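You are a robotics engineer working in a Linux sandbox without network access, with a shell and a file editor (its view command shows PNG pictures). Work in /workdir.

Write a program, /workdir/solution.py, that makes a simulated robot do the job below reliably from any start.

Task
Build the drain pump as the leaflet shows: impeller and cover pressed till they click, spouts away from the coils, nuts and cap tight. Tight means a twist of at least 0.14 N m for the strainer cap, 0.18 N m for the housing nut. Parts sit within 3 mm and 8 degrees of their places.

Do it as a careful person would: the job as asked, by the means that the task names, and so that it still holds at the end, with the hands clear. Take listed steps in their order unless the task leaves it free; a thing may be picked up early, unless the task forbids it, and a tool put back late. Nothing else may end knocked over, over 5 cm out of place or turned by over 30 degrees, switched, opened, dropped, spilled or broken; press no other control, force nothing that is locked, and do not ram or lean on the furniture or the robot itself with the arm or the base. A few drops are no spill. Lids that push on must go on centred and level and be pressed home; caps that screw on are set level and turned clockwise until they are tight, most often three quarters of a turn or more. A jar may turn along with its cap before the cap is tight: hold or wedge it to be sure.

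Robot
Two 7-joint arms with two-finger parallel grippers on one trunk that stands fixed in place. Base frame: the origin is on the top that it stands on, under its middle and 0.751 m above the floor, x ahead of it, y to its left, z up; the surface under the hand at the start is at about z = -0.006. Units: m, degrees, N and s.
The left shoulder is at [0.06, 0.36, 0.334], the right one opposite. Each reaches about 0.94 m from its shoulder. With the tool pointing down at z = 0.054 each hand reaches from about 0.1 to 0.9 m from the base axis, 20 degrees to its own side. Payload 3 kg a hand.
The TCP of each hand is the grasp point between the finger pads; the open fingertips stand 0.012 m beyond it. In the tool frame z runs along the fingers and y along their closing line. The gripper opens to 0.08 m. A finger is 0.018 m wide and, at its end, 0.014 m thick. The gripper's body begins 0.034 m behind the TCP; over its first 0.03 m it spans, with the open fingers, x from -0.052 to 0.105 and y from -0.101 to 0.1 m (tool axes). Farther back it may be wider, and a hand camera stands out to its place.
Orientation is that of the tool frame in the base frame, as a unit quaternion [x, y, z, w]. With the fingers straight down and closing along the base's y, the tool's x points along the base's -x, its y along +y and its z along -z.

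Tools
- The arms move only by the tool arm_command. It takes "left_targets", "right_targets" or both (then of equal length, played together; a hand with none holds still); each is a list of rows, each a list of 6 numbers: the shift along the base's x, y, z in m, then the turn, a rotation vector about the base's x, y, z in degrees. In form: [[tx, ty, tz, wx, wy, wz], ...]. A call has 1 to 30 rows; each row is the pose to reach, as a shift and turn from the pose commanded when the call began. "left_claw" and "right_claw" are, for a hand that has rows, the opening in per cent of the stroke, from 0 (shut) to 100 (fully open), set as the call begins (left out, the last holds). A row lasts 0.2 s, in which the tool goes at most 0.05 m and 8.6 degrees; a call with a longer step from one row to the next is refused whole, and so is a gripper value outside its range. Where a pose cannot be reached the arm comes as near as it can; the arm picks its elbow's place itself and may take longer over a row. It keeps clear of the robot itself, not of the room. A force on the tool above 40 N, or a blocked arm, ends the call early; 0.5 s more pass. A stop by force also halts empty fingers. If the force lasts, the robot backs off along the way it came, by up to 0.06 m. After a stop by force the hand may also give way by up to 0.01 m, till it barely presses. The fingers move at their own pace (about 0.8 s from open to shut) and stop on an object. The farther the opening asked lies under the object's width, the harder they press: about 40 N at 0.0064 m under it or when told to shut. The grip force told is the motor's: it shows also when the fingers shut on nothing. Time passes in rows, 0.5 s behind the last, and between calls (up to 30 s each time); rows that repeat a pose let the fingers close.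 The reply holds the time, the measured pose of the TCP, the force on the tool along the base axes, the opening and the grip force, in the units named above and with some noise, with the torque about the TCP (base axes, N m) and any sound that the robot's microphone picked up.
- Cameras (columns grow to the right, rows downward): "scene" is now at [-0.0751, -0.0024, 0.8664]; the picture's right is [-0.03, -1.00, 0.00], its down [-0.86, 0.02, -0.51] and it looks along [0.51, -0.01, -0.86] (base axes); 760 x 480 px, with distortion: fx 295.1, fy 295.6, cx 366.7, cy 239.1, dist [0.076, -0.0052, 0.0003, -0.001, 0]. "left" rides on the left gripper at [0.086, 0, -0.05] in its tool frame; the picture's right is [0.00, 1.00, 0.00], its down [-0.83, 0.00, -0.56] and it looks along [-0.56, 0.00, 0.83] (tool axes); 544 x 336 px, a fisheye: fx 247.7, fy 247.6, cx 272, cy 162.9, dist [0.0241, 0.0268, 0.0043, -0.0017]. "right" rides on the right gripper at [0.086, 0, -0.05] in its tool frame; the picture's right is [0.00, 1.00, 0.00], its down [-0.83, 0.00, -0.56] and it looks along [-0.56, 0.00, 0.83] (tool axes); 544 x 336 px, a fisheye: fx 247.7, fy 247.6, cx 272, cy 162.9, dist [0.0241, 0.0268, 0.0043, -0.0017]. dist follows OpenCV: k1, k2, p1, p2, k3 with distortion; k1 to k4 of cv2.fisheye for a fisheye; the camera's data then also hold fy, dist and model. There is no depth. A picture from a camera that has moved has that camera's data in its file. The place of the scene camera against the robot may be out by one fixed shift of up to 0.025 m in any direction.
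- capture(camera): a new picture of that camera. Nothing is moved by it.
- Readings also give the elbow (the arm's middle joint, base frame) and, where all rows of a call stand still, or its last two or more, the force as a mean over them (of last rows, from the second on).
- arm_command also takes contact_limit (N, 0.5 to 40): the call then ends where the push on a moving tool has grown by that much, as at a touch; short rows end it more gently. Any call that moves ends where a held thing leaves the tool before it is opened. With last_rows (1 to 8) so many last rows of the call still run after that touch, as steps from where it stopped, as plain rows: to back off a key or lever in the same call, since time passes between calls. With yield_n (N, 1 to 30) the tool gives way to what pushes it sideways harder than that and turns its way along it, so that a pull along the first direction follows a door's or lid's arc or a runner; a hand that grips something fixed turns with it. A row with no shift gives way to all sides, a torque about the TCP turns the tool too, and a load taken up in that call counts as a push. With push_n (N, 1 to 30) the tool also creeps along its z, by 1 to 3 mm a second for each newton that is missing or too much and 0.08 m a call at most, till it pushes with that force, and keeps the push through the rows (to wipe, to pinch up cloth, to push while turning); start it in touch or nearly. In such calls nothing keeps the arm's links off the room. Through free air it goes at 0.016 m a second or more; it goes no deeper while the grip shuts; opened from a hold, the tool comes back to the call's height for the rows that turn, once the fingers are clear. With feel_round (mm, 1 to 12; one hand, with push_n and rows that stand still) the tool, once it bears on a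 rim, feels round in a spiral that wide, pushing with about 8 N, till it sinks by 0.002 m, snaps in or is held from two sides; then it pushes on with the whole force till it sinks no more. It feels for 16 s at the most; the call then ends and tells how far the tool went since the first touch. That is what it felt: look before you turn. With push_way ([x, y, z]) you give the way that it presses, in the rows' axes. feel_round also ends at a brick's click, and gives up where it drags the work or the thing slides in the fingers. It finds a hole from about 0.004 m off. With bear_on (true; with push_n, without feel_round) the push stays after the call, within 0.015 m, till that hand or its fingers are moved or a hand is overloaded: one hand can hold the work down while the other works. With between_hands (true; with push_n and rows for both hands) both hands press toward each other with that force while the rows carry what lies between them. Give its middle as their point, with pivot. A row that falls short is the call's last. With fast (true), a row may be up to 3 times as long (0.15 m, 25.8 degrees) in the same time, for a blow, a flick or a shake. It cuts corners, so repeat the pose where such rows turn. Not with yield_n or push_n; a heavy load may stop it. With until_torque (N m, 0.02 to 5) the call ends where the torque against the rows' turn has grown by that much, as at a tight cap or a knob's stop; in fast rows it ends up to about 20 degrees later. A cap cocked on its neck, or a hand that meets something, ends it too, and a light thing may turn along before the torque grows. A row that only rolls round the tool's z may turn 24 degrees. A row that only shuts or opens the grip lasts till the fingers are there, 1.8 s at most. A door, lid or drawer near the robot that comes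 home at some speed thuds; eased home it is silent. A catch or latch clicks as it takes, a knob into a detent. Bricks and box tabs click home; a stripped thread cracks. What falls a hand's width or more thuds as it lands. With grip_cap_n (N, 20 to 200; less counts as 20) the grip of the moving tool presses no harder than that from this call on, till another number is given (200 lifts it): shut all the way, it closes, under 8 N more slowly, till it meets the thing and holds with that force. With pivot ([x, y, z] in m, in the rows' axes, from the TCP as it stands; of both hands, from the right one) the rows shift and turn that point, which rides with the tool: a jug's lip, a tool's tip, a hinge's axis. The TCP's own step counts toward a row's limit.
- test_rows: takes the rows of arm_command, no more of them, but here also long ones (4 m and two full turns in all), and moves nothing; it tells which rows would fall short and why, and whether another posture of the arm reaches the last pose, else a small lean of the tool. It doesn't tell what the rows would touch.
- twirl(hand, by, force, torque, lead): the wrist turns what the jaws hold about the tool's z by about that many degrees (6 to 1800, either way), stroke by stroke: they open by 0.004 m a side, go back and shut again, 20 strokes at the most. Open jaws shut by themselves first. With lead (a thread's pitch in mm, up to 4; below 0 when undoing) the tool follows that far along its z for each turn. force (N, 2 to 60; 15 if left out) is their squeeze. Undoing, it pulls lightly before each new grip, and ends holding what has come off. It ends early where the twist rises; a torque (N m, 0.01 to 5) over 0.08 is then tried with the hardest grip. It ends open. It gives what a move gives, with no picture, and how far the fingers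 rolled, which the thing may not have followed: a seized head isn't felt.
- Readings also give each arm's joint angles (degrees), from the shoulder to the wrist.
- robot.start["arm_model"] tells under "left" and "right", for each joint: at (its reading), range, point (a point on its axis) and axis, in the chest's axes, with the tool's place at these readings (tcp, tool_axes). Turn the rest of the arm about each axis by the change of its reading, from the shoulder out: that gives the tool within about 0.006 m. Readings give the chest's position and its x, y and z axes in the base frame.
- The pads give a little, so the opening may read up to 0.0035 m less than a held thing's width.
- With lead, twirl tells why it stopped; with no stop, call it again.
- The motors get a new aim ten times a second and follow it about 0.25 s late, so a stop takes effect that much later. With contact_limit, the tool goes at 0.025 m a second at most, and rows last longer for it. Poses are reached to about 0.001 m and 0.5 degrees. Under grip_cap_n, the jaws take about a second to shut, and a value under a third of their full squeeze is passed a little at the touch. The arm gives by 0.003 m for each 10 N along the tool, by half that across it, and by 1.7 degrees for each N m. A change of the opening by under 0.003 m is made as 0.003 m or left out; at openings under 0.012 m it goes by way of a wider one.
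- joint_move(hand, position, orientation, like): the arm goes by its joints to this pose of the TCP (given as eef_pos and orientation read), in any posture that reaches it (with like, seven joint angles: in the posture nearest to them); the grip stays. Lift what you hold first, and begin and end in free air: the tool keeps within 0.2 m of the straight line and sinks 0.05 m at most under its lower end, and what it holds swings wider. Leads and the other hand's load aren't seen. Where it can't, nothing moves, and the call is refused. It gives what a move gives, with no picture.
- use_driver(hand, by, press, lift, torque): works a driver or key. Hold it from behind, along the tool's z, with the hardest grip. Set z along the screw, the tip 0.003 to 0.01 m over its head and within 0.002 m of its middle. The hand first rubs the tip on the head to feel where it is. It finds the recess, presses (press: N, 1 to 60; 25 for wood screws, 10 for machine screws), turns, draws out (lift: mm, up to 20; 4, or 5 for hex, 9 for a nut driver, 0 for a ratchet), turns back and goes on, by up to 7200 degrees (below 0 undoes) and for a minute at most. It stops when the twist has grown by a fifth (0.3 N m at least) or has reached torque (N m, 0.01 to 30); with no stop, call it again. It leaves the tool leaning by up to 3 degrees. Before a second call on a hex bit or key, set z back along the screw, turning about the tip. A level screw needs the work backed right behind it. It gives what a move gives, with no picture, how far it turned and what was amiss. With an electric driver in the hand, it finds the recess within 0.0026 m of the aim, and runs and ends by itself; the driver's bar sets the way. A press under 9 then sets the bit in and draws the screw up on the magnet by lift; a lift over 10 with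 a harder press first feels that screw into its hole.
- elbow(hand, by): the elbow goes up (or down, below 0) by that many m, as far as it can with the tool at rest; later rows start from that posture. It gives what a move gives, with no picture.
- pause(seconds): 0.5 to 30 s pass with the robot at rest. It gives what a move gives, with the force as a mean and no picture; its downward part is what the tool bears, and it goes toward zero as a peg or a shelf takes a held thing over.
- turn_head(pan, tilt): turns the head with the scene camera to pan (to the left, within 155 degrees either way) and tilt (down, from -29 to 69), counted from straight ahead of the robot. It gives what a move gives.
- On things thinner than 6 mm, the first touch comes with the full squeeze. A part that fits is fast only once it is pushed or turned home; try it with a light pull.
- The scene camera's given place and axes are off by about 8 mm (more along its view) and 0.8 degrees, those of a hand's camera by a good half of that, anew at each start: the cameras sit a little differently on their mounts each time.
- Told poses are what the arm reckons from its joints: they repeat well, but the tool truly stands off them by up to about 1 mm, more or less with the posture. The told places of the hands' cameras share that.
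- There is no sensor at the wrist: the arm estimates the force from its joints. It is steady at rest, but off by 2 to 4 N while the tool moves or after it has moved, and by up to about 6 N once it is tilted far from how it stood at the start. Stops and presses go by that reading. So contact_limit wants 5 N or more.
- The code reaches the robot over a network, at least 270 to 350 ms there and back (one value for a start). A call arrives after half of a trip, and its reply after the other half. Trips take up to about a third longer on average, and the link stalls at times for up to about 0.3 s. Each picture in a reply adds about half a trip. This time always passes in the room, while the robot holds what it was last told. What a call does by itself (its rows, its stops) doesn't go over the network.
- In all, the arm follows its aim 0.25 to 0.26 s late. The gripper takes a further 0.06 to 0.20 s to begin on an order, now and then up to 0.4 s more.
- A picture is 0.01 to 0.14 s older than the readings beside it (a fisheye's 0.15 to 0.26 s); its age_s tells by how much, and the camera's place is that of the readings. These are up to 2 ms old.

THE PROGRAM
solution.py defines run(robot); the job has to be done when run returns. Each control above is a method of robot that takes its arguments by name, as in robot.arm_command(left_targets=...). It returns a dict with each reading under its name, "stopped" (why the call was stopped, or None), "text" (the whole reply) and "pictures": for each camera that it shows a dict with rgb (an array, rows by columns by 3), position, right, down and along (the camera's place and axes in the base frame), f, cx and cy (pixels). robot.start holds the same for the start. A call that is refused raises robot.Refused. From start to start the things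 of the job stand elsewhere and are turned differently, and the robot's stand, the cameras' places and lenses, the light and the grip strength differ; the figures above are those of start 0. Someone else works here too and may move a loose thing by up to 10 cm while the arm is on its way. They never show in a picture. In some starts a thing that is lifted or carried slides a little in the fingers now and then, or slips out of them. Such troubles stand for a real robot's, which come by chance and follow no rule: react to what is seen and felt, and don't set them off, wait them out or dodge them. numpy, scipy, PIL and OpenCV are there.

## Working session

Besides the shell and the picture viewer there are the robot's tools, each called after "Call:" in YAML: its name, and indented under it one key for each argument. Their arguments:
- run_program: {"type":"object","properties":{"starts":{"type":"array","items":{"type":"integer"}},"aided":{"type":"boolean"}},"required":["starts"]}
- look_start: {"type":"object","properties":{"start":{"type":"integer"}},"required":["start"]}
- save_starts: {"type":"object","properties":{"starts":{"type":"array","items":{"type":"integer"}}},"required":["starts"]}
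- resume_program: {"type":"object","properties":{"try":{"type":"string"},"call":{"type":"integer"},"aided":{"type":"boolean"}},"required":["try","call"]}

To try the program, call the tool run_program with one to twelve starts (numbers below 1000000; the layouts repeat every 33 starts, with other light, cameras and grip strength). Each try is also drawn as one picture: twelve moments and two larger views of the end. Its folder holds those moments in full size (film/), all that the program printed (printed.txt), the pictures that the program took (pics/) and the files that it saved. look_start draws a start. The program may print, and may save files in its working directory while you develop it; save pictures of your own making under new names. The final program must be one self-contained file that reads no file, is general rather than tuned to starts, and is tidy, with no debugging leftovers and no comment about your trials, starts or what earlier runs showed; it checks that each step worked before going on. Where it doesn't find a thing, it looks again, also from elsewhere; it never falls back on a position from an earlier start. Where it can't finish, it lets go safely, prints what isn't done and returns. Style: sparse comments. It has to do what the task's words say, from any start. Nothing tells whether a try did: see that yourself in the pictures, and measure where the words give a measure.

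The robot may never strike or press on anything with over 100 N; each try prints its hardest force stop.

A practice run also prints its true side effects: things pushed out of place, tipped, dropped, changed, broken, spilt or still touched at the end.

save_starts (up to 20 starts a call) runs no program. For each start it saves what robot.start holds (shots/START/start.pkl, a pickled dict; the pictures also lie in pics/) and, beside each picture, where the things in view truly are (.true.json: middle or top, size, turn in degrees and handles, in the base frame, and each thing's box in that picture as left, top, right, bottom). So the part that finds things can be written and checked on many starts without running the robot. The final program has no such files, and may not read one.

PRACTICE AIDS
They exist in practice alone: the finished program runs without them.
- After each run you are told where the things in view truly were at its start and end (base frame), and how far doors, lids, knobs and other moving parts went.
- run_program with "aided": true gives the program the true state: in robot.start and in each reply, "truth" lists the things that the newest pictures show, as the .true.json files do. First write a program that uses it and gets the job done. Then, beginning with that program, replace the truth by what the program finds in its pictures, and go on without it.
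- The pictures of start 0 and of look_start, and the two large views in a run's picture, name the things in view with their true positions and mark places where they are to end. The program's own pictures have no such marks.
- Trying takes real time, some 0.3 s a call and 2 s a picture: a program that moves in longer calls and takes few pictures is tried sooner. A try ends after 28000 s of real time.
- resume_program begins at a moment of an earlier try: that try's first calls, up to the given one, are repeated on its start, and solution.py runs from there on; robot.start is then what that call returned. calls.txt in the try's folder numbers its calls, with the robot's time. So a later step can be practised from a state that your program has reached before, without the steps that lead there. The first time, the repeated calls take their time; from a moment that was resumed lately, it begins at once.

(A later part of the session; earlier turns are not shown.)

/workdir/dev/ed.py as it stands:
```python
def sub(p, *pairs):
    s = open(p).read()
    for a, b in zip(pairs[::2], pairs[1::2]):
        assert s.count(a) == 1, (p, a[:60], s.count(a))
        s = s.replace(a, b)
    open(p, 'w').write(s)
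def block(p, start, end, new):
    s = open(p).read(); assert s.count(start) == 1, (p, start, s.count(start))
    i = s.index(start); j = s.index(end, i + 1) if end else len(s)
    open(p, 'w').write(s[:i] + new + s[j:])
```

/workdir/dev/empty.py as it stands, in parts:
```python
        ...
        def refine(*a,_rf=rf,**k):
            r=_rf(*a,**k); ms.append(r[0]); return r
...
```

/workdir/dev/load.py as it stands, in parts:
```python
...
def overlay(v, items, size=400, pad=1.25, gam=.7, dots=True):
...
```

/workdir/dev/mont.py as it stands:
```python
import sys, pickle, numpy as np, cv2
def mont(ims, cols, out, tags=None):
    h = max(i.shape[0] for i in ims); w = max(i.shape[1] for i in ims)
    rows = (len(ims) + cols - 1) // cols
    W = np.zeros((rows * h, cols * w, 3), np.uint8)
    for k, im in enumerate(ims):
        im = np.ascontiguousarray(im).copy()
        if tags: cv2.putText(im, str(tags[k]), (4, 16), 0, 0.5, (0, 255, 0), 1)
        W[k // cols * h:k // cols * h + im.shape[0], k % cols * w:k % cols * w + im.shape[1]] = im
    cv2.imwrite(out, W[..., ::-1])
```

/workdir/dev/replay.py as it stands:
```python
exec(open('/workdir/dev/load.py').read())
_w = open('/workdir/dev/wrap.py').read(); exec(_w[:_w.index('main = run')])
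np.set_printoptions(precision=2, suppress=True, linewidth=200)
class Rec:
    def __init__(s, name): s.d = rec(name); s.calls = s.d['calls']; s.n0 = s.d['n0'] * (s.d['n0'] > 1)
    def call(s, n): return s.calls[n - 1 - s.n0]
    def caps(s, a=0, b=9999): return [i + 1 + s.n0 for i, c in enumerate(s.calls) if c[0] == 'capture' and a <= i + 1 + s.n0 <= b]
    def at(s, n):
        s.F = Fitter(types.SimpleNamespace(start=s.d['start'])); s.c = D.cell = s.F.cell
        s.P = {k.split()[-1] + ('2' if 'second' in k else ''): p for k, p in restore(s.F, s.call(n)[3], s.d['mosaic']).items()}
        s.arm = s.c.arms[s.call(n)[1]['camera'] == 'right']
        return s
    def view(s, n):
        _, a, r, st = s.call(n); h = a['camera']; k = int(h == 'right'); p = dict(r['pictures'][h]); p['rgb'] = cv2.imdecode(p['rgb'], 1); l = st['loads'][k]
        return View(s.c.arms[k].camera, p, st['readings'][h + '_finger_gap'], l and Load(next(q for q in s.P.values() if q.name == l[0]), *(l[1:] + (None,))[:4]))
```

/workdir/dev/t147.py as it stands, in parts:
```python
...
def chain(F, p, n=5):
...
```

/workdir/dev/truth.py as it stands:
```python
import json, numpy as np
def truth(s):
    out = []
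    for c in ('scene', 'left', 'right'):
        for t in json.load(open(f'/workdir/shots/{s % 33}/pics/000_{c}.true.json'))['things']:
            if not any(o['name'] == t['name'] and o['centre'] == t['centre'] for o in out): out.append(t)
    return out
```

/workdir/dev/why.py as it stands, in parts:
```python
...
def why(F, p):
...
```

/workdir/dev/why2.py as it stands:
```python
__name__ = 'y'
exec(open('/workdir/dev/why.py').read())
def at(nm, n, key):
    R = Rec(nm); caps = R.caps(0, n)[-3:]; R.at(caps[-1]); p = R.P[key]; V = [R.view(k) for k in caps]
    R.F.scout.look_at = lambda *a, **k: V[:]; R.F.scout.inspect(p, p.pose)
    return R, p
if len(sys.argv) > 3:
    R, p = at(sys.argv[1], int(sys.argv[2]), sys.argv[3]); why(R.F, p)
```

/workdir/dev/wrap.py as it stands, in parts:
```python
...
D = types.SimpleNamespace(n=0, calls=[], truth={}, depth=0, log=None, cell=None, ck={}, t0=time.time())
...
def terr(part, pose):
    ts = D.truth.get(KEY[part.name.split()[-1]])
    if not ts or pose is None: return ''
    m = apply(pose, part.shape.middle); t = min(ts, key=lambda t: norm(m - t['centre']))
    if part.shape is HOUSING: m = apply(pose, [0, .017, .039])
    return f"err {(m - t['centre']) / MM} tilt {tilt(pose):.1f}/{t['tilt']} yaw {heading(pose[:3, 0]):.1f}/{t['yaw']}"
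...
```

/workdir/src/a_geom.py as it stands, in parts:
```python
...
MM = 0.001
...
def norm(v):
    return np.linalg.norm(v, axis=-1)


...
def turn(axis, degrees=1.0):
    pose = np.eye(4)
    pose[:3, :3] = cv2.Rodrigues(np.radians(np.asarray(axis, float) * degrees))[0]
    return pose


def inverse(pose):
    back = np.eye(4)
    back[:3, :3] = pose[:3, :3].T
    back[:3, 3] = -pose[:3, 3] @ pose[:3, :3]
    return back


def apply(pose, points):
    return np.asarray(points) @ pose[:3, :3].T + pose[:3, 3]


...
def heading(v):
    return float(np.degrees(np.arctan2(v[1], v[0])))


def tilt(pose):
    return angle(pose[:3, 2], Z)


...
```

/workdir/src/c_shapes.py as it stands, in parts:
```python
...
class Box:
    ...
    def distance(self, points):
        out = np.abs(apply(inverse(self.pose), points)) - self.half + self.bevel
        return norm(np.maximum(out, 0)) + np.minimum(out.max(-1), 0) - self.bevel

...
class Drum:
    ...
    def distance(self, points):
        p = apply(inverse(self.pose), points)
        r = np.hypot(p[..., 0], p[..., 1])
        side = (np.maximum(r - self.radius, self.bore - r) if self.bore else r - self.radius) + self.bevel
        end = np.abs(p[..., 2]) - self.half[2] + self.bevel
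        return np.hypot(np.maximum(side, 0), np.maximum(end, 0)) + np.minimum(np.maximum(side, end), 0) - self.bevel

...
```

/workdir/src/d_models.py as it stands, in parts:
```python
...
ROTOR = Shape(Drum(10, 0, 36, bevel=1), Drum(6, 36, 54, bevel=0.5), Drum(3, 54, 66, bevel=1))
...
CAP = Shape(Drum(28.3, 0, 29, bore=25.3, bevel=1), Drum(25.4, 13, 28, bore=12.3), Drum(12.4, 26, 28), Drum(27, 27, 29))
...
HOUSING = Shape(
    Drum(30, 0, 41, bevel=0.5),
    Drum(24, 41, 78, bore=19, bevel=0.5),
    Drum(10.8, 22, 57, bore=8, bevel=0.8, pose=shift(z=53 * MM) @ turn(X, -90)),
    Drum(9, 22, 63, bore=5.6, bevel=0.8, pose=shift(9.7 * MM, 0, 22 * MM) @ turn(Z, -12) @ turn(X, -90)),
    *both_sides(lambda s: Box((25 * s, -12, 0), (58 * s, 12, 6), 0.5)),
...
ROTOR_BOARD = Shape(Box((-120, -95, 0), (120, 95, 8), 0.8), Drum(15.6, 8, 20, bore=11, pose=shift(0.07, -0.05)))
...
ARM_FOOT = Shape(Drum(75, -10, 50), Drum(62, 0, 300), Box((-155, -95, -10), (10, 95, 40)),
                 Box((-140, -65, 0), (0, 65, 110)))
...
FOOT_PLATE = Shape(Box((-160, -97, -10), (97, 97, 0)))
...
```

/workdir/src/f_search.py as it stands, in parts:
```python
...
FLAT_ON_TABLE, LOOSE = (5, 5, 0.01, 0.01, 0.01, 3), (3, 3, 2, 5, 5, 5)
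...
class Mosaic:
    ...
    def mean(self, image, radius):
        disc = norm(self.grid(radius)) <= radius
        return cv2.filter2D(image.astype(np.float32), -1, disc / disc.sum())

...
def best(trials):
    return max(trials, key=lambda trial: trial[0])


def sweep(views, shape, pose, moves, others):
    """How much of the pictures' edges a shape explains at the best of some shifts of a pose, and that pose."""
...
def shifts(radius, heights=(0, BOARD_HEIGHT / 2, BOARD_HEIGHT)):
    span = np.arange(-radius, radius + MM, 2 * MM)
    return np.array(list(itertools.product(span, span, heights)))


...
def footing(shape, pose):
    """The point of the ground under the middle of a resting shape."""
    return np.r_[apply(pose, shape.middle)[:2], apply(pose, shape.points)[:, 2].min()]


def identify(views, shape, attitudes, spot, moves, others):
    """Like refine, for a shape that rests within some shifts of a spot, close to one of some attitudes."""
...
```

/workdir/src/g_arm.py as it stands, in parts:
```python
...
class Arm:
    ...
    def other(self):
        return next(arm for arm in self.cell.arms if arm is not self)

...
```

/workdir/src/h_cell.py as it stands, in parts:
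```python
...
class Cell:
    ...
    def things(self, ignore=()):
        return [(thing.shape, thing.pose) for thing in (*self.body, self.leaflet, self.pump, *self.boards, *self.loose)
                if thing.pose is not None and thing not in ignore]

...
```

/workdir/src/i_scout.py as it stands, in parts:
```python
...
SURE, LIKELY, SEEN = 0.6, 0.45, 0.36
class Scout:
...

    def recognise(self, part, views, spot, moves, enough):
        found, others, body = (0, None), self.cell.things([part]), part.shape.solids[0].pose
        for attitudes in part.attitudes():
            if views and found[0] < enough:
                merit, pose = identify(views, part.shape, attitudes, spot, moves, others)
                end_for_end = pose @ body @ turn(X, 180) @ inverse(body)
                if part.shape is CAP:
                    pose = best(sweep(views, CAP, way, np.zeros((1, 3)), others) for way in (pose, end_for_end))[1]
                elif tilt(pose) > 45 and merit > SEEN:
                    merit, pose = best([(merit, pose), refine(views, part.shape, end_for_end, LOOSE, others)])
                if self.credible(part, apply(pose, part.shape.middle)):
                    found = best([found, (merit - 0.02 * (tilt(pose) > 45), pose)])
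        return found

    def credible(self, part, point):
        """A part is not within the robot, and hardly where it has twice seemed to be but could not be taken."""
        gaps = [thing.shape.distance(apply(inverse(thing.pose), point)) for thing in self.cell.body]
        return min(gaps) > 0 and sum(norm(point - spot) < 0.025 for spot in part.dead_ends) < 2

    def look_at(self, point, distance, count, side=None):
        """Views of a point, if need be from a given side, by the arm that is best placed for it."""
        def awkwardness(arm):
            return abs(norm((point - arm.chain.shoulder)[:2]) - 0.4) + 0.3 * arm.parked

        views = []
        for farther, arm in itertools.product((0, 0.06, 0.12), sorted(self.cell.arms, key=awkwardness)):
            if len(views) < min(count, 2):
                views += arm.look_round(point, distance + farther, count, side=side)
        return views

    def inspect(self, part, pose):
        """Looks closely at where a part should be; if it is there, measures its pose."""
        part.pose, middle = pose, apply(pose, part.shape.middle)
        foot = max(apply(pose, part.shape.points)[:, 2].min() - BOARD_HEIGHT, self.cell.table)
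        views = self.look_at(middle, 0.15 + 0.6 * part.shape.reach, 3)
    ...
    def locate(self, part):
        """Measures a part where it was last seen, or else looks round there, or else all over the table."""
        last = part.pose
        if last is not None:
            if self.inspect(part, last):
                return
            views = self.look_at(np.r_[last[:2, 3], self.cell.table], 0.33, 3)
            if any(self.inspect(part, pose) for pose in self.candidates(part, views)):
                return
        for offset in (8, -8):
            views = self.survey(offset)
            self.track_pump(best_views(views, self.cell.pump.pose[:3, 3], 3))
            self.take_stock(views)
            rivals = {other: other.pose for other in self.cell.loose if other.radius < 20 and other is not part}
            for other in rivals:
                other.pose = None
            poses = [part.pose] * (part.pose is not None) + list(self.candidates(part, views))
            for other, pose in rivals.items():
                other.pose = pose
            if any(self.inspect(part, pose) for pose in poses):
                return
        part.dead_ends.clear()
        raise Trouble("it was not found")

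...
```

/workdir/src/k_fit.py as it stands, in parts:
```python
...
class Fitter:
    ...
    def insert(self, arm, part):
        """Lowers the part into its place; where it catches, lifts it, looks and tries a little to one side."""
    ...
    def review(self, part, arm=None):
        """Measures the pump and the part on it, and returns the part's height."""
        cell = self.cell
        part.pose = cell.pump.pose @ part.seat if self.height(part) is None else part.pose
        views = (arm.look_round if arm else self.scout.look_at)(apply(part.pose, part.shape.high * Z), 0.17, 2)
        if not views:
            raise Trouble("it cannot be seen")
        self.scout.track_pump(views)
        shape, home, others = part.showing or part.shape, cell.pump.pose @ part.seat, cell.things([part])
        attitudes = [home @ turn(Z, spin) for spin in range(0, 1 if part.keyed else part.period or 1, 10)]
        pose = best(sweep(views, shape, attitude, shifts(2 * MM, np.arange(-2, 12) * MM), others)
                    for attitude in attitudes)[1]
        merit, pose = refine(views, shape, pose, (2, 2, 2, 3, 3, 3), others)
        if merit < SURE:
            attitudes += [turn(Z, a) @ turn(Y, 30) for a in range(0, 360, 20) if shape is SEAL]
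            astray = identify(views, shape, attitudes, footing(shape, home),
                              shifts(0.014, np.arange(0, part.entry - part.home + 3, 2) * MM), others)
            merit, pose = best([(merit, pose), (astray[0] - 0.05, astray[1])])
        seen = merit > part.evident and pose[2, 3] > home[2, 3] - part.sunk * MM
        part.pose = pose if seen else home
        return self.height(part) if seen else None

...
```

```bash
cd /workdir && cat dev/why.py dev/load.py dev/lg.py; grep -n "recognise\|inspect\|TROUBLE\|next_move" runs/041_start176/log.txt | sed -n 20,70p | cut -c1-190
```

```text
_n = __name__; __name__ = 'x'
exec(open('/workdir/dev/bench.py').read())
import collections
def why(F, p):
    c = F.cell; print(p.name, p.pose[:3, 3] / MM, 'axis', p.pose[:3, 2], 'near:', [(type(t).__name__[0] + getattr(t, 'name', '')[-6:], round(t.shape.distance(apply(inverse(t.pose) @ p.pose, p.shape.points)).min() / MM)) for t in (*c.body, c.pump, *c.boards, *c.loose) if t.pose is not None and t is not p and t.shape.distance(apply(inverse(t.pose) @ p.pose, p.shape.points)).min() < .07])
    for a in c.arms:
        W = collections.defaultdict(list)
        for cost, g, w in p.grasps(p.pose):
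            t = p.pose @ g; lean = round((180 - tilt(g)) * np.sign(g[2, 0] + 1e-6))
            if apply(t, HAND_HULL)[:, 2].min() < c.table + 3 * MM: r = 'table'
            elif a.hand_room(t, w + OPEN_BY)[0] < .8 * MM: r = 'hand' if a.hand_room(t, w + OPEN_BY, ignore=[p])[0] < .8 * MM else 'self'
            elif not len(a.chain.postures(t)): r = 'ik'
            elif a.strain(a.chain.postures(t)).min() > 8: r = 'strain'
            elif a.reach(t) is None: r = 'link'
            elif all(a.access(t, APPROACH * way, w + OPEN_BY)[1] is None for way in (Z, unit(Z - t[:3, 2]))): r = 'path'
            else: r = 'OK'
            W[r].append(lean)
        print('  ', a.side, {k: len(v) for k, v in W.items()}, sorted(set(W['OK'])))
if _n == '__main__':
    for arg in sys.argv[1:]:
        nm, key = arg.split(':'); poses = {}
        for _, R, p, V, t in sets([nm]):
            R.F.scout.look_at = lambda *a, **k: V[:]; R.F.scout.inspect(p, p.pose); poses[p.name] = p.pose
        for p in list(R.c.loose):
            p.pose = poses.get(p.name)
        for p in list(R.c.loose):
            if p is R.P[key]: break
            R.c.loose.remove(p)
        why(R.F, R.P[key])
import os; os.environ["OMP_NUM_THREADS"] = os.environ["OPENBLAS_NUM_THREADS"] = "1"
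import glob, pickle, sys, time
sys.path.insert(0, '/workdir/dev')
for _f in sorted(glob.glob('/workdir/src/*.py')): exec(compile(open(_f).read(), _f, 'exec'))
from mont import mont
from truth import truth
np.set_printoptions(precision=4, suppress=True, linewidth=170)
def quat_pose(st, h):
    T = np.eye(4); T[:3, :3] = Rotation.from_quat(st[h + '_orientation']).as_matrix(); T[:3, 3] = st[h + '_eef_pos']; return T
def cam_pose(p):
    T = np.eye(4); T[:3, :3] = Rotation.from_matrix(np.c_[p['right'], p['down'], p['along']]).as_matrix(); T[:3, 3] = p['position']; return T
def told_mount(h):
    return placed(turn([-26.84, -26.79, 87.0] if h == 'left' else [-26.78, -26.80, 87.02]), np.array([85.7, -0.4, -51.85] if h == 'left' else [85.65, 1.05, -51.8]) * MM)
def views31():
    S = pickle.load(open('/workdir/runs/004_start31/shots.pkl', 'rb'))
    cams = {h: Camera(S[0], told_mount(h)) for h in ('left', 'right')}
    for h, x in (('left', [9.10,-1.71,-5.08,-0.305,-0.412,-0.186]), ('right', [-2.13,3.95,6.2,-0.105,-0.11,-0.347])):
        cams[h].mount = stepped(cams[h].told, np.array(x) * [MM, MM, MM, 1, 1, 1])
    return S, cams, [View(cams[s['cam']], s, s['state'][s['cam'] + '_finger_gap']) for s in S]
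def ortho(v, pose, xr, yr, z, s=4, grid=10, gam=.6):
    gx, gy = np.meshgrid(np.arange(xr[0] * s, xr[1] * s) / s, np.arange(yr[1] * s, yr[0] * s, -1) / s)
    P = apply(pose, np.stack([gx, gy, 0 * gx + z], -1) * MM)
    im = (255 * (sample(v.image, v.pixels(P)) / 255) ** gam).astype(np.uint8)
    for x in range(-200, 200, grid):
        for y in range(-200, 200, grid):
            cv2.circle(im, (int((x - xr[0]) * s), int((yr[1] - y) * s)), 1 + (x % 50 == 0 and y % 50 == 0), (0, 255, 0) if x and y else (255, 0, 0), -1)
    return im
def overlay(v, items, size=400, pad=1.25, gam=.7, dots=True):
    sh, T = items[0]
    c = v.pixels(apply(T, sh.middle)); r = abs(v.pixels(apply(T, sh.points)) - c).max() * pad + 2; k = size / 2 / r
    M = np.array([[k, 0, size / 2 - k * c[0]], [0, k, size / 2 - k * c[1]]])
    im = (255 * (np.clip(cv2.warpAffine(v.image, M, (size, size), flags=cv2.INTER_CUBIC), 0, 255) / 255) ** gam).astype(np.uint8)
    for sh, T in items if dots else []:
        rows, ol = sh.edges(apply(inverse(T), v.pose[:3, 3]), 2000); ol = ol > .4
        for p, o in zip((v.pixels(apply(T, rows[:, 0])) - c) * k + size / 2, ol):
            cv2.circle(im, tuple(np.round(p * 4).astype(int)), 4, (0, 255, 0) if o else (255, 0, 255), -1, cv2.LINE_AA, 2)
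    return im[::-1, ::-1]
import types, os
SH = {'pump motor': MOTOR, 'magnet rotor': ROTOR, 'brass bearing': BEARING, 'red pump seal': SEAL, 'pump housing': HOUSING, 'blue strainer': STRAINER, 'white impeller': IMPELLER, 'strainer cap': CAP, 'housing nut': NUT, 'yellow terminal cover': COVER, 'pump leaflet': LEAFLET, 'rotor board': ROTOR_BOARD, 'housing board': HOUSING_BOARD}
def true_pose(t):
    n = t['name']; T = shift(*t['centre']) @ turn(Z, t['yaw'] + (90 if 'board' in n or 'leaf' in n else 0)) @ shift(z=-t['size'][2] / 2)
    return T @ shift(y={'pump motor': .0125, 'pump housing': -.017}.get(n, 0))
def survey_data(s):
    D = pickle.load(open(sorted(glob.glob(f'/workdir/runs/*_start{s}/survey.pkl'))[-1], 'rb')); st = D['start']
    cams = {h: Camera(st['pictures'][h], inverse(quat_pose(st, h)) @ cam_pose(st['pictures'][h])) for h in ('left', 'right')}
    V = [View(cams[h], p, r[h + '_finger_gap']) for _, h, p, r in D['pics']]
    return types.SimpleNamespace(start=st, cams=cams, S=V[:D['n']], C=V[D['n']:], truth=D['truth'], T={t['name']: true_pose(t) for t in D['truth']})
def rec(name):
    return pickle.load(open(sorted(glob.glob(f'/workdir/runs/*{name.replace("_", "_start")}/rec.pkl'))[-1], 'rb'))
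import sys, re, glob
# usage: lg.py run_start from to [mode]   mode: b brief, m moves
d = glob.glob(f'/workdir/runs/*{sys.argv[1].replace("_", "_start")}')[-1]; a, b = int(sys.argv[2]), int(sys.argv[3]); mode = sys.argv[4] if len(sys.argv) > 4 else 'b'
for l in open(d + '/log.txt'):
    m = re.match(r'\s*(\d+)\s+(\d+)s\s+(.*)', l)
    if not m or not a <= int(m[1]) <= b: continue
    t = m[3].strip()
    if mode != 'v' and re.match(r'(see_load|refine|recognise|hover$|let_go$|take$|insert$|follow_pump ->)', t): continue
    if mode == 'b' and re.match(r'\.|check_load|take ->|inspect -> True', t) and 'heard' not in t and 'limit' not in t.split('gap')[-1]: continue
    if mode == 'm' and t.startswith('.') and '{}' in t and not re.search(r'stopped|heard', t): continue
    t = re.sub(r"stopped in row (\d+) \(\w+ hand\): the force on the tool changed.*?(?=heard|$)", r'TOUCH\1 ', t)
    t = re.sub(r"stopped in row (\d+) \(\w+ hand\): the t(wist|orque).*?(?=heard|$)", r'TORQ\1 ', t)
    t = re.sub(r"(-?\d+\.\d)\d(?=[\s\]])", r'\1', t) if t.startswith('.') and 'torque' not in t else t
    t = re.sub(r"\s+", ' ', t).replace("'", '').replace('contact_limit', 'cl').replace('[ ', '[').replace('left_', '').replace('right_', '').replace(' ]', ']').replace(', ', ' ').replace('. ', ' ')
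    print(m[1], re.sub(r' \[\d+\]$', '', t)[:210])
29:  82    152s      refine recognise 0.34
30:  82    152s    recognise -> rotor 3 0.35 err [-145.37 -842.98    4.12] tilt 102.3/90 yaw 39.8/74.0 [2]
31:  82    152s      refine recognise 0.42
32:  82    152s    recognise -> rotor 3 0.45 err [ 253.8  -540.02    9.96] tilt 79.2/90 yaw -113.9/74.0 [3]
33:  82    152s      refine recognise 0.32
34:  82    152s    recognise -> rotor 3 0.40 err [-137.64 -274.     -3.19] tilt 95.3/90 yaw -86.8/74.0 [5]
35:  82    152s    recognise -> rotor 3 0.33 err [ -30.36 -487.78   23.98] tilt 3.9/90 yaw -0.0/74.0 [5]
36:  82    152s      refine recognise 0.34
37:  82    152s    recognise -> rotor 3 0.72 err [ 260.77 -508.64   -0.92] tilt 88.8/90 yaw -143.5/74.0 [6]
52:  92    196s        refine recognise 0.38
53:  92    196s      recognise -> rotor 3 0.72 err [ 250.86 -508.13   -6.41] tilt 90.1/90 yaw 30.0/74.0 [2]
54:  92    196s    inspect -> True err [ 250.86 -508.13   -6.41] tilt 90.1/90 yaw 32.8/74.0 [23]
55:  92    196s    next_move TROUBLE no arm can take it
57:  99    225s        refine recognise 0.32
58:  99    225s        refine recognise 0.29
59:  99    225s      recognise -> rotor 2 0.69 err [ 244.91 -519.39   19.36] tilt 3.2/90 yaw -0.5/74.0 [5]
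60:  99    225s    inspect -> True err [ 244.91 -519.39   19.36] tilt 0.0/90 yaw 0.0/74.0 [21]
61:  99    225s    next_move TROUBLE no arm can take it
63: 105    271s        refine recognise 0.32
64: 105    271s        refine recognise 0.30
65: 105    271s      recognise -> rotor 3 0.47 err [ 245.21 -520.21   26.65] tilt 1.2/90 yaw -0.0/74.0 [2]
66: 105    271s    inspect -> True err [ 245.21 -520.21   26.65] tilt 0.0/90 yaw 0.0/74.0 [35]
67: 105    271s    next_move TROUBLE no arm can take it
69: 111    311s        refine recognise 0.33
70: 111    311s        refine recognise 0.38
71: 111    311s      recognise -> rotor 3 0.00  [2]
72: 111    311s    inspect -> False  [24]
76: 148    370s    recognise -> seal 3 0.76 err [ 0.01 -0.36  2.68] tilt 18.2/16 yaw 0.4/172.0 [0]
77: 148    370s    recognise -> terminal cover 3 0.67 err [-0.82  0.19  2.18] tilt 6.6/18 yaw 38.5/39.0 [0]
78: 148    370s    recognise -> bearing 3 0.73 err [ 0.48 -0.39 -0.5 ] tilt 17.1/0 yaw 4.6/-15.0 [0]
79: 148    370s    recognise -> strainer 3 0.64 err [-1.84  1.05  0.54] tilt 20.3/20 yaw 0.6/-70.0 [1]
80: 148    370s    recognise -> housing 3 0.65 err [-0.63  0.47  1.15] tilt 0.3/0 yaw -143.9/-144.0 [3]
81: 148    370s    recognise -> first housing nut 3 0.61 err [-1.1  -1.17 -0.49] tilt 13.0/0 yaw -3.7/11.0 [0]
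82: 148    370s      refine recognise 0.29
83: 148    370s    recognise -> second housing nut 2 0.41 err [-135.33 -358.41    5.32] tilt 94.1/0 yaw 12.2/11.0 [1]
84: 148    370s    recognise -> second housing nut 3 0.71 err [-0.61 -0.28 -0.42] tilt 1.1/0 yaw 0.0/-3.0 [0]
85: 148    370s    recognise -> strainer cap 3 0.68 err [-0.14 -0.78 -0.43] tilt 177.1/0 yaw -0.0/116.0 [0]
86: 148    370s    recognise -> impeller 3 0.69 err [-0.03  0.1   2.42] tilt 2.0/0 yaw 51.0/171.0 [0]
87: 148    370s      refine recognise 0.30
88: 148    370s    recognise -> rotor 2 0.36 err [-155.58 -845.29    7.39] tilt 92.2/90 yaw -23.4/74.0 [1]
89: 148    370s    recognise -> rotor 3 0.36 err [ -28.28 -488.89   22.73] tilt 5.3/90 yaw -0.0/74.0 [1]
90: 148    370s    recognise -> rotor 3 0.33 err [ 273.05 -507.81   29.03] tilt 14.3/90 yaw 0.1/74.0 [3]
91: 148    370s      refine recognise 0.33
92: 148    370s    recognise -> rotor 3 0.50 err [ 254.04 -567.59   30.92] tilt 177.3/90 yaw 180.0/74.0 [2]
93: 148    370s      refine recognise 0.51
94: 148    370s    recognise -> rotor 1 0.74 err [ 0.63 -1.26 -0.5 ] tilt 90.9/90 yaw -11.5/74.0 [0]
95: 148    370s    recognise -> rotor 3 0.38 err [ -31.78 -488.42   22.4 ] tilt 2.3/90 yaw 0.0/74.0 [1]
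96: 148    370s      refine recognise 0.30
97: 148    370s      refine recognise 0.36
98: 148    370s    recognise -> rotor 3 0.50 err [ 100.02 -502.4    21.11] tilt 1.4/90 yaw 0.0/74.0 [1]
99: 148    370s      refine recognise 0.30
```

```bash
cd /workdir && grep -n "housing" runs/041_start179/log.txt | grep -v "nut" | head -12 | cut -c1-200; echo; grep -n "recognise\|inspect\|TROUBLE\|next_move" runs/041_start177/log.txt | awk '$2>=110' | head -50 | cut -c1-170
```

```text
14:  80    146s    recognise -> housing 3 0.62 err [ 20.86 -27.7    0.1 ] tilt 0.3/0 yaw -142.1/38.0 [17]
29:      housing err [ 20.86 -27.7    0.1 ] tilt 0.3/0 yaw -142.1/38.0
212: 220    441s  install ======== housing
213: 231    466s      recognise -> housing 3 0.56 err [ 20.65 -27.35  -0.37] tilt 0.3/0 yaw -142.4/38.0 [26]
263: 254    519s  install -> DONE housing TRUE on pump [  0.61 -34.46  60.  ] home 60 tilt 0 yaw -180.0 [95]

74: 114    224s      recognise -> bearing 3 0.72 err [-0.87 -0.41 -0.83] tilt 0.2/0 yaw -0.0/-52.0 [1]
75: 114    224s    inspect -> True err [-0.87 -0.41 -0.83] tilt 0.0/0 yaw 0.0/-52.0 [9]
76: 114    224s    next_move -> right cost 2.5 lean 6 direct [13]
88: 127    258s      hover TROUBLE the arm did not arrive: stopped (right hand): the held thing left the tool; the commanded pose is now the measured one
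89: 127    258s    insert TROUBLE the arm did not arrive: stopped (right hand): the held thing left the tool; the commanded pose is now the measured one
92: 134    268s      recognise -> bearing 3 0.37 err [ -1.61 -12.89 -35.69] tilt 10.9/0 yaw 0.0/-48.0 [2]
93: 134    268s    inspect -> False  [10]
94: 140    279s    recognise -> bearing 2 0.51 err [-135.82  189.56  -46.1 ] tilt 10.5/0 yaw -0.8/-48.0 [0]
95: 140    279s    recognise -> bearing 2 0.66 err [ 37.98 164.88 -32.58] tilt 1.4/0 yaw 10.5/-48.0 [0]
96: 146    290s      recognise -> bearing 3 0.49 err [ 37.77 163.94 -33.43] tilt 0.8/0 yaw -6.0/-48.0 [1]
97: 146    290s    inspect -> True err [ 37.77 163.94 -33.43] tilt 0.0/0 yaw 0.0/-48.0 [9]
98: 146    290s    next_move -> right cost 2.6 lean 6 direct [16]
156: 233    471s    insert TROUBLE it was stopped above its place
161: 235    475s        hover TROUBLE the arm did not arrive: stopped (right hand): the held thing left the tool; the commanded pose is now the measured one
162: 235    475s      set_down TROUBLE the arm did not arrive: stopped (right hand): the held thing left the tool; the commanded pose is now the measured one
166: 272    531s    recognise -> seal 2 0.27 err [   99.59 -1071.71   735.49] tilt 22.3/90 yaw -2.2/103.0 [0]
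167: 272    531s    recognise -> seal 3 0.18 err [  665.69 -2289.02   723.59] tilt 6.1/90 yaw 0.0/103.0 [1]
168: 272    531s    recognise -> seal 2 0.22 err [  105.39 -1008.18   731.79] tilt 0.5/90 yaw -0.0/103.0 [0]
169: 272    531s    recognise -> seal 3 0.23 err [ 328.62 -886.38  728.1 ] tilt 1.6/90 yaw -0.0/103.0 [0]
170: 272    531s    recognise -> seal 3 0.27 err [ 717.78 -919.3   723.63] tilt 3.2/90 yaw -0.0/103.0 [1]
171: 272    531s    recognise -> seal 3 0.20 err [  612.3  -2279.73   723.28] tilt 3.9/90 yaw -0.0/103.0 [0]
172: 272    531s    recognise -> seal 3 0.17 err [ 134.63 -854.82  723.23] tilt 5.1/90 yaw 0.1/103.0 [1]
173: 272    531s    recognise -> seal 3 0.21 err [ 357.4  -800.01  738.37] tilt 24.0/90 yaw -3.4/103.0 [1]
174: 272    531s    recognise -> seal 2 0.23 err [   95.29 -1074.88   723.87] tilt 4.4/90 yaw -0.1/103.0 [0]
175: 272    531s    recognise -> seal 3 0.17 err [  552.23 -2269.77   727.8 ] tilt 2.3/90 yaw -0.0/103.0 [0]
176: 272    531s    recognise -> seal 3 0.22 err [  695.69 -2279.93   727.59] tilt 28.0/90 yaw -0.7/103.0 [0]
177: 272    531s    recognise -> seal 3 0.24 err [ 576.98 -905.57  724.16] tilt 4.5/90 yaw 0.0/103.0 [1]
178: 272    531s    recognise -> terminal cover 3 0.73 err [-0.04 -0.58  1.35] tilt 1.7/0 yaw 84.0/84.0 [0]
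179: 272    531s    recognise -> bearing 3 0.20 err [-255.57 -102.83  -31.4 ] tilt 23.7/0 yaw -1.0/-48.0 [0]
180: 272    531s    recognise -> bearing 3 0.31 err [ -43.94 -378.48  -26.26] tilt 19.7/0 yaw 0.9/-48.0 [0]
181: 272    531s    recognise -> bearing 3 0.48 err [-109.7  -265.33  -43.11] tilt 5.0/0 yaw 6.2/-48.0 [0]
182: 272    531s    recognise -> bearing 3 0.34 err [-74.15 341.22 -35.86] tilt 11.3/0 yaw 5.6/-48.0 [0]
183: 272    531s    recognise -> bearing 3 0.28 err [-94.95 -42.61 -40.15] tilt 1.7/0 yaw 0.0/-48.0 [1]
184: 272    531s    recognise -> bearing 3 0.38 err [-295.22   -2.44  -39.7 ] tilt 20.4/0 yaw -0.7/-48.0 [0]
185: 272    531s    recognise -> bearing 3 0.26 err [-122.48  -99.99  -45.53] tilt 21.3/0 yaw -0.6/-48.0 [0]
186: 272    531s    recognise -> bearing 3 0.54 err [-188.17 -311.01  -46.22] tilt 12.0/0 yaw -0.5/-48.0 [0]
187: 272    531s    recognise -> bearing 3 0.34 err [-74.48 340.77 -36.78] tilt 4.9/0 yaw -7.6/-48.0 [0]
188: 272    531s    recognise -> bearing 3 0.51 err [-196.43 -314.01  -26.88] tilt 10.0/0 yaw -0.1/-48.0 [0]
189: 272    531s    recognise -> bearing 3 0.27 err [-256.84  -58.71  -26.29] tilt 24.3/0 yaw 2.3/-48.0 [0]
190: 272    531s    recognise -> bearing 3 0.15 err [ 177.8  -754.74  -40.03] tilt 0.9/0 yaw 0.0/-48.0 [0]
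191: 272    531s      refine recognise 0.66
192: 272    531s    recognise -> strainer 3 0.76 err [-0.22 -1.37  2.23] tilt 88.3/90 yaw -142.5/-148.0 [1]
193: 272    531s    recognise -> housing 3 0.68 err [-0.73 -0.44  1.7 ] tilt 0.3/0 yaw 166.4/166.0 [3]
194: 272    531s    recognise -> first housing nut 3 0.81 err [-0.54 -0.52  1.81] tilt 0.6/0 yaw -0.0/-160.0 [0]
195: 272    531s      refine recognise 0.52
196: 272    531s      refine recognise 0.40
197: 272    531s    recognise -> second housing nut 3 0.50 err [151.33 556.55 -10.27] tilt 93.1/0 yaw -149.3/-160.0 [1]
198: 272    531s      refine recognise 0.46
199: 272    531s      refine recognise 0.38
200: 272    531s    recognise -> second housing nut 3 0.46 err [396.41 436.4   10.12] tilt 76.0/0 yaw 35.4/-160.0 [1]
```

```bash
cd /workdir && cp -r src /tmp/src_041 && cat > /tmp/e1.py <<'E'
import sys; sys.path.insert(0, '/workdir/dev')
from ed import *
block('/workdir/src/i_scout.py', '    def recognise(self', '    def look_at(self', '''    def recognise(self, part, views, spot, moves, enough):
        found, others = (0, None), self.cell.things([part])
        for attitudes in part.attitudes():
            if views and found[0] < enough:
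                merit, pose = identify(views, part.shape, attitudes, spot, moves, others)
                merit, pose = self.right_way_round(part, views, merit, pose) if merit > SEEN else (merit, pose)
                if self.credible(part, pose):
                    found = best([found, (merit - 0.02 * (tilt(pose) > 45), pose)])
        return found

    def right_way_round(self, part, views, merit, pose):
        """The better of a fit and its twin, which has the part's body in the same place but turned half round."""
        shape, others, body = part.shape, self.cell.things([part]), part.shape.solids[0].pose
        twin = pose @ body @ turn(Z if shape is HOUSING else X, 180) @ inverse(body)
        if shape is CAP:
            return merit, best(sweep(views, CAP, way, np.zeros((1, 3)), others) for way in (pose, twin))[1]
        if shape is HOUSING or tilt(pose) > 45:
            rival = identify(views, shape, [twin], footing(shape, twin), shifts(0.008, (-0.004, 0, 0.004)), others)
            return best([(merit, pose), rival, refine(views, shape, twin, LOOSE, others)])
        return merit, pose

    def rivals(self, part):
        """The other small parts, which may have been mistaken for this one."""
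        return [other for other in self.cell.loose if other.radius < 20 and other is not part]

    def credible(self, part, pose):
        """A part's top is clear of bigger things, and it is hardly where twice it could not be taken."""
        middle, skin = apply(pose, part.shape.middle), apply(pose, part.shape.skin(3 * MM))
        gaps = [shape.distance(apply(inverse(place), skin[skin[:, 2] > middle[2]]))
                for shape, place in self.cell.things([part, self.cell.leaflet, *self.rivals(part)])]
        failures = sum(norm(middle - spot) < 0.025 for spot in part.dead_ends)
        return np.mean(np.min(gaps, axis=0) < 2 * MM) < 0.3 and failures < 2

''')
sub('/workdir/src/i_scout.py', "rivals = {other: other.pose for other in self.cell.loose if other.radius < 20 and other is not part}", "rivals = {other: other.pose for other in self.rivals(part)}")
sub('/workdir/src/k_fit.py', "range(0, 1 if part.keyed else part.period or 1, 10)", "range(0, part.period or 1, 180 if part.keyed else 10)")
E
python3 /tmp/e1.py; cat dev/insp.py; cat dev/bench.py | head -30; grep -n "inspect ->" runs/041_start176/log.txt | cut -c1-140
```

```text
import re,glob,collections,numpy as np,pickle
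T=collections.defaultdict(list); Fa=collections.defaultdict(list); A=[]
for f in sorted(glob.glob('/workdir/runs/03[237]_start*/log.txt')+glob.glob('/workdir/runs/04*_start*/log.txt')):
    nm=f.split('/')[-2].replace('start',''); prev=''
    for l in open(f):
        m=re.search(r'recognise -> (.*) (\d) (\S+) err \[(.*?)\]',prev)
        if 'inspect ->' in l and m and not (nm=='041_177' and int(l.split()[0])>150):
            e=np.linalg.norm(np.array(m.group(4).split(),float)); k=m.group(1).split()[-1]
            (T if e<8 else Fa)[k].append(float(m.group(3))); A.append((nm,int(l.split()[0]),m.group(1),float(m.group(3)),e))
        prev=l
pickle.dump(A,open('/tmp/insp.pkl','wb'))
if __name__=='__main__':
  for k in T: print(k,len(T[k]),'true low',sorted(T[k])[:9],'| false',len(Fa[k]),sorted(Fa[k])[::-1][:22])
exec(open('/workdir/dev/replay.py').read())
def sets(names, only=None):
    for nm in names:
        R = Rec(nm)
        for name, guess, t, a, b in R.d['ck']['sets']:
            key = name.split()[-1] + ('2' if 'second' in name else '')
            if only and key.rstrip('2') not in only: continue
            caps = R.caps(a + 1, b)
            if not caps: print('NO VIEWS', nm, name); continue
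            R.at(caps[-1]); p = R.P[key]; p.pose = guess
            t2 = min(D.truth[t['name']], key=lambda u: norm(np.subtract(u['centre'], t['centre'])))
            now = [u for n in caps for u in R.call(n)[2]['truth'] if u['name'] == t['name']]
            if not any(norm(np.subtract(u['centre'], t['centre'])) < .004 for u in now): continue
            yield nm, R, p, [R.view(n) for n in caps], t2
ALL = [f'029_{s}' for s in (35, 37, 38, 41, 42, 46, 47, 51, 55, 60, 65, 52)]
def errs(p, pose, t):
    m = apply(pose, [0, .017, .039] if p.shape is HOUSING else p.shape.middle); e = (m - t['centre']) / MM
    ti = tilt(pose); ti = min(ti, 180 - ti) if not p.topples else ti
    return e, ti - t['tilt'], wrap(heading(pose[:3, 0]) - t['yaw'], p.period) if p.period and t['tilt'] < 45 else 0
if __name__ == '__main__':
    half = int(sys.argv[1]); out = []
    for nm, R, p, V, t in sets(ALL[half::2], sys.argv[2:]):
        t0 = time.time(); R.F.scout.look_at = lambda *a, **k: V[:3]; got = []
        rc = R.F.scout.recognise
        def spy(*a, **k): got.append(rc(*a, **k)); return got[-1]
        R.F.scout.recognise = spy; ok = R.F.scout.inspect(p, p.pose)
        out.append((nm, p.name.split()[-1], got[-1][0], t['tilt'], *errs(p, p.pose if ok else got[-1][1], t), time.time() - t0, got[-1][1], errs(p, got[-1][1], t)[1]))
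    pickle.dump(out, open(f'/tmp/bench{half}.pkl', 'wb'))
54:  92    196s    inspect -> True err [ 250.86 -508.13   -6.41] tilt 90.1/90 yaw 32.8/74.0 [23]
60:  99    225s    inspect -> True err [ 244.91 -519.39   19.36] tilt 0.0/90 yaw 0.0/74.0 [21]
66: 105    271s    inspect -> True err [ 245.21 -520.21   26.65] tilt 0.0/90 yaw 0.0/74.0 [35]
72: 111    311s    inspect -> False  [24]
128: 163    429s    inspect -> True err [-0.69 -0.28 -1.54] tilt 91.3/90 yaw -10.3/74.0 [39]
139: 178    465s    inspect -> True err [-1.06  0.15 -2.16] tilt 91.5/90 yaw -10.9/74.0 [26]
150: 193    500s    inspect -> False  [27]
180: 212    543s    inspect -> False  [18]
183: 218    555s    inspect -> False  [11]
188: 227    567s    inspect -> False  [12]
258: 271    667s    inspect -> False  [27]
262: 279    688s    inspect -> True err [ 242.91 -548.63   22.37] tilt 0.0/90 yaw 0.0/74.0 [18]
268: 285    727s    inspect -> True err [ 234.6  -563.31   14.04] tilt 78.1/90 yaw 123.3/74.0 [27]
272: 291    753s    inspect -> False  [19]
295: 313    818s    inspect -> False  [27]
298: 319    830s    inspect -> True err [ 340.46 -403.84   -0.8 ] tilt 90.0/90 yaw -107.8/74.0 [11]
303: 326    849s    inspect -> False  [14]
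312: 338    884s    inspect -> False  [14]
334: 347    907s    inspect -> False  [18]
336: 353    920s    inspect -> False  [13]
338: 359    933s    inspect -> False  [11]
424: 401   1028s    inspect -> False  [25]
427: 407   1035s    inspect -> True err [28.93 -5.73 -5.32] tilt 104.1/90 yaw 169.1/74.0 [8]
432: 413   1050s    inspect -> False  [13]
457: 428   1087s    inspect -> False  [17]
461: 435   1097s    inspect -> False  [10]
465: 444   1111s    inspect -> False  [12]
527: 494   1222s    inspect -> False  [34]
534: 506   1240s    inspect -> False  [15]
537: 514   1255s    inspect -> False  [14]
542: 523   1269s    inspect -> True err [22.12 63.36 22.7 ] tilt 0.0/90 yaw 0.0/74.0 [14]
556: 541   1309s    inspect -> False  [13]
588: 566   1366s    inspect -> False  [30]
592: 575   1383s    inspect -> False  [14]
596: 584   1400s    inspect -> False  [14]
668: 633   1513s    inspect -> False  [34]
676: 646   1534s    inspect -> False  [17]
683: 658   1554s    inspect -> False  [16]
687: 667   1570s    inspect -> False  [15]
690: 674   1583s    inspect -> False  [13]
773: 722   1689s    inspect -> False  [27]
778: 732   1707s    inspect -> True err [28.85 -5.53 -6.19] tilt 104.0/90 yaw 169.2/74.0 [14]
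783: 738   1723s    inspect -> False  [13]
813: 751   1756s    inspect -> False  [14]
818: 759   1768s    inspect -> False  [10]
822: 768   1783s    inspect -> False  [11]
907: 813   1884s    inspect -> True err [ 234.96 -538.66    6.15] tilt 79.9/90 yaw 127.9/74.0 [27]
913: 820   1911s    inspect -> False  [17]
941: 832   1946s    inspect -> False  [14]
943: 841   1964s    inspect -> False  [12]
946: 848   1974s    inspect -> True err [ 364.27 -403.76   16.48] tilt 68.5/90 yaw -12.4/74.0 [8]
950: 856   1996s    inspect -> False  [15]
978: 868   2029s    inspect -> False  [36]
981: 875   2044s    inspect -> False  [16]
987: 885   2060s    inspect -> False  [20]
1064: 929   2160s    inspect -> False  [25]
1068: 936   2170s    inspect -> False  [10]
1071: 943   2185s    inspect -> False  [13]
1073: 943   2185s    inspect -> False  [0]
1144: 991   2287s    inspect -> False  [26]
1150:1000   2299s    inspect -> False  [11]
1154:1009   2316s    inspect -> False  [16]
1156:1015   2328s    inspect -> False  [11]
```

```bash
cd /workdir && python3 dev/insp.py >/dev/null && cat > dev/reinsp.py <<'E'
exec(open('/workdir/dev/replay.py').read())
A = pickle.load(open('/tmp/insp.pkl', 'rb'))
names = sys.argv[1:]
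for nm in names:
    R = Rec(nm)
    for _, n, name, m, e in [a for a in A if a[0] == nm]:
        if e > 8 and m < .42: continue
        key = name.split()[-1] + ('2' if 'second' in name else '')
        caps = R.caps(0, n)[-3:]; R.at(caps[-1]); p = R.P[key]
        if p.pose is None: continue
        V = [R.view(k) for k in caps if R.call(k)[3]['loose'][name][0] is not None and np.allclose(R.call(k)[3]['loose'][name][0], p.pose)]
        S = R.F.scout; S.look_at = lambda *a, **k: V[:]; got = []; rc = S.recognise
        def spy(*a, **k): got.append(rc(*a, **k)); return got[-1]
        S.recognise = spy; t = time.time(); ok = S.inspect(p, p.pose)
        txt = terr(p, got[-1][1]); e2 = norm(np.array(txt[5:txt.index(']')].split(), float)) if txt else 999
        if e > 8 or e2 > 3.5 or abs(got[-1][0] - m) > .02: print(nm, n, key, f'was {m:.2f} e {e:.0f} now {got[-1][0]:.2f} {ok} {txt} [{time.time() - t:.0f}]', flush=True)
E
(timeout 560 python3 dev/reinsp.py 041_176 > /tmp/r1.txt 2>&1 &) ; timeout 560 python3 dev/reinsp.py 041_177 041_179 041_178 041_180 > /tmp/r2.txt 2>&1; sleep 20; cat /tmp/r1.txt /tmp/r2.txt
```

```text
041_176 92 rotor was 0.72 e 567 now 0.38 False err [ 275.51 -496.56   27.04] tilt 162.4/90 yaw 179.8/74.0 [3]
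041_176 99 rotor was 0.69 e 575 now 0.00 False  [2]
041_176 105 rotor was 0.47 e 576 now 0.00 False  [3]
041_176 279 rotor was 0.53 e 600 now 0.00 False  [3]
041_176 285 rotor was 0.51 e 610 now 0.00 False  [3]
041_176 319 rotor was 0.51 e 528 now 0.51 True err [ 340.46 -403.84   -0.8 ] tilt 90.0/90 yaw -107.7/74.0 [1]
041_176 407 rotor was 0.61 e 30 now 0.66 True err [-0.77 -0.45 -1.22] tilt 92.1/90 yaw -87.4/74.0 [1]
041_176 428 rotor was 0.42 e 70 now 0.42 False err [35.65 55.4  23.47] tilt 7.2/90 yaw 0.6/74.0 [1]
041_176 523 rotor was 0.46 e 71 now 0.46 True err [22.12 63.36 22.7 ] tilt 4.4/90 yaw 0.1/74.0 [1]
041_176 732 rotor was 0.59 e 30 now 0.62 True err [ 0.15 -0.27 -0.27] tilt 90.3/90 yaw 79.2/74.0 [1]
041_176 751 rotor was 0.45 e 69 now 0.45 False err [24.91 59.83 23.84] tilt 13.7/90 yaw 1.4/74.0 [2]
041_176 813 rotor was 0.54 e 588 now 0.00 False  [3]
041_176 820 rotor was 0.43 e 586 now 0.00 False  [3]
041_176 848 rotor was 0.55 e 544 now 0.55 True err [ 364.27 -403.76   16.48] tilt 68.5/90 yaw -17.1/74.0 [1]
041_176 868 rotor was 0.44 e 587 now 0.23 False err [ 215.69 -574.88   30.34] tilt 179.1/90 yaw -180.0/74.0 [3]
041_176 929 rotor was 0.42 e 65 now 0.42 False err [23.24 56.99 22.09] tilt 20.9/90 yaw 0.8/74.0 [2]
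041_176 943 rotor was 0.42 e 512 now 0.33 False err [ 103.11 -498.77   20.53] tilt 16.9/90 yaw -1.9/74.0 [1]
041_176 1000 rotor was 0.43 e 69 now 0.43 False err [21.84 62.25 20.97] tilt 3.7/90 yaw -0.1/74.0 [2]
041_177 146 bearing was 0.49 e 172 now 0.00 False  [0]
041_179 231 housing was 0.56 e 34 now 0.69 True err [-0.03 -0.4  -0.47] tilt 0.2/0 yaw 37.6/38.0 [12]
041_179 821 cover was 0.45 e 149 now 0.00 False  [1]
041_179 982 cover was 0.43 e 148 now 0.00 False  [1]
041_179 1029 cover was 0.43 e 238 now 0.43 False err [-108.42  211.69   -8.45] tilt 4.0/180 yaw -89.6/-72.0 [1]
041_179 1115 cover was 0.45 e 148 now 0.00 False  [1]
041_178 460 nut2 was 0.43 e 99 now 0.21 False err [  3.58 -68.57 -68.25] tilt 1.9/0 yaw -0.0/84.0 [6]
041_180 94 rotor was 0.49 e 561 now 0.00 False  [3]
041_180 118 rotor was 0.61 e 556 now 0.00 False  [3]
```

```bash
cd /workdir && cat > /tmp/t1.py <<'E'
import sys
sys.argv=sys.argv[:1]; exec(open('/workdir/dev/why2.py').read()); R,p=at('041_176',163,'rotor'); why(R.F,p)
c=R.c; print('table', c.table, 'true', D.truth['magnet rotor'], [ (b.shape is ROTOR_BOARD, b.pose[:3,3], heading(b.pose[:3,0])) for b in c.boards])
print('shoulder', c.arms[0].chain.shoulder, [(q.name, q.pose[:3,3]) for q in c.loose if q.pose is not None and norm(q.pose[:3,3]-p.pose[:3,3])<.2])
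caps=R.caps(0,163)[-3:]
ims=[overlay(R.view(k),[(ROTOR,p.pose),(FOOT_PLATE,c.body[2].pose),(ARM_FOOT,c.body[1].pose)],size=440,pad=3.2) for k in caps]
cv2.imwrite('/tmp/a.png', np.hstack(ims)[...,::-1])
E
python3 /tmp/t1.py
```

```text
rotor [211.77 304.83   2.23] axis [-0.98  0.18 -0.02] near: [('T', 22), ('T', -2), ('T', 1), ('Prainer', 39)]
   left {'table': 119, 'hand': 211} []
   right {'table': 119, 'hand': 211} []
table -0.007188292627949097 true [{'name': 'magnet rotor', 'centre': [0.18, 0.311, 0.003], 'size': [0.02, 0.02, 0.066], 'yaw': 74.0, 'tilt': 90, 'foot_top_z': [-0.007, 0.013]}] [(True, array([ 0.34,  0.36, -0.01]), -9.681174676350688), (False, array([ 0.32, -0.14, -0.01]), -1.4221374005523066)]
shoulder [0.06 0.36 0.33] [('rotor', array([0.21, 0.3 , 0.  ])), ('seal', array([0.26, 0.47, 0.  ])), ('strainer', array([ 0.22,  0.37, -0.  ]))]
```

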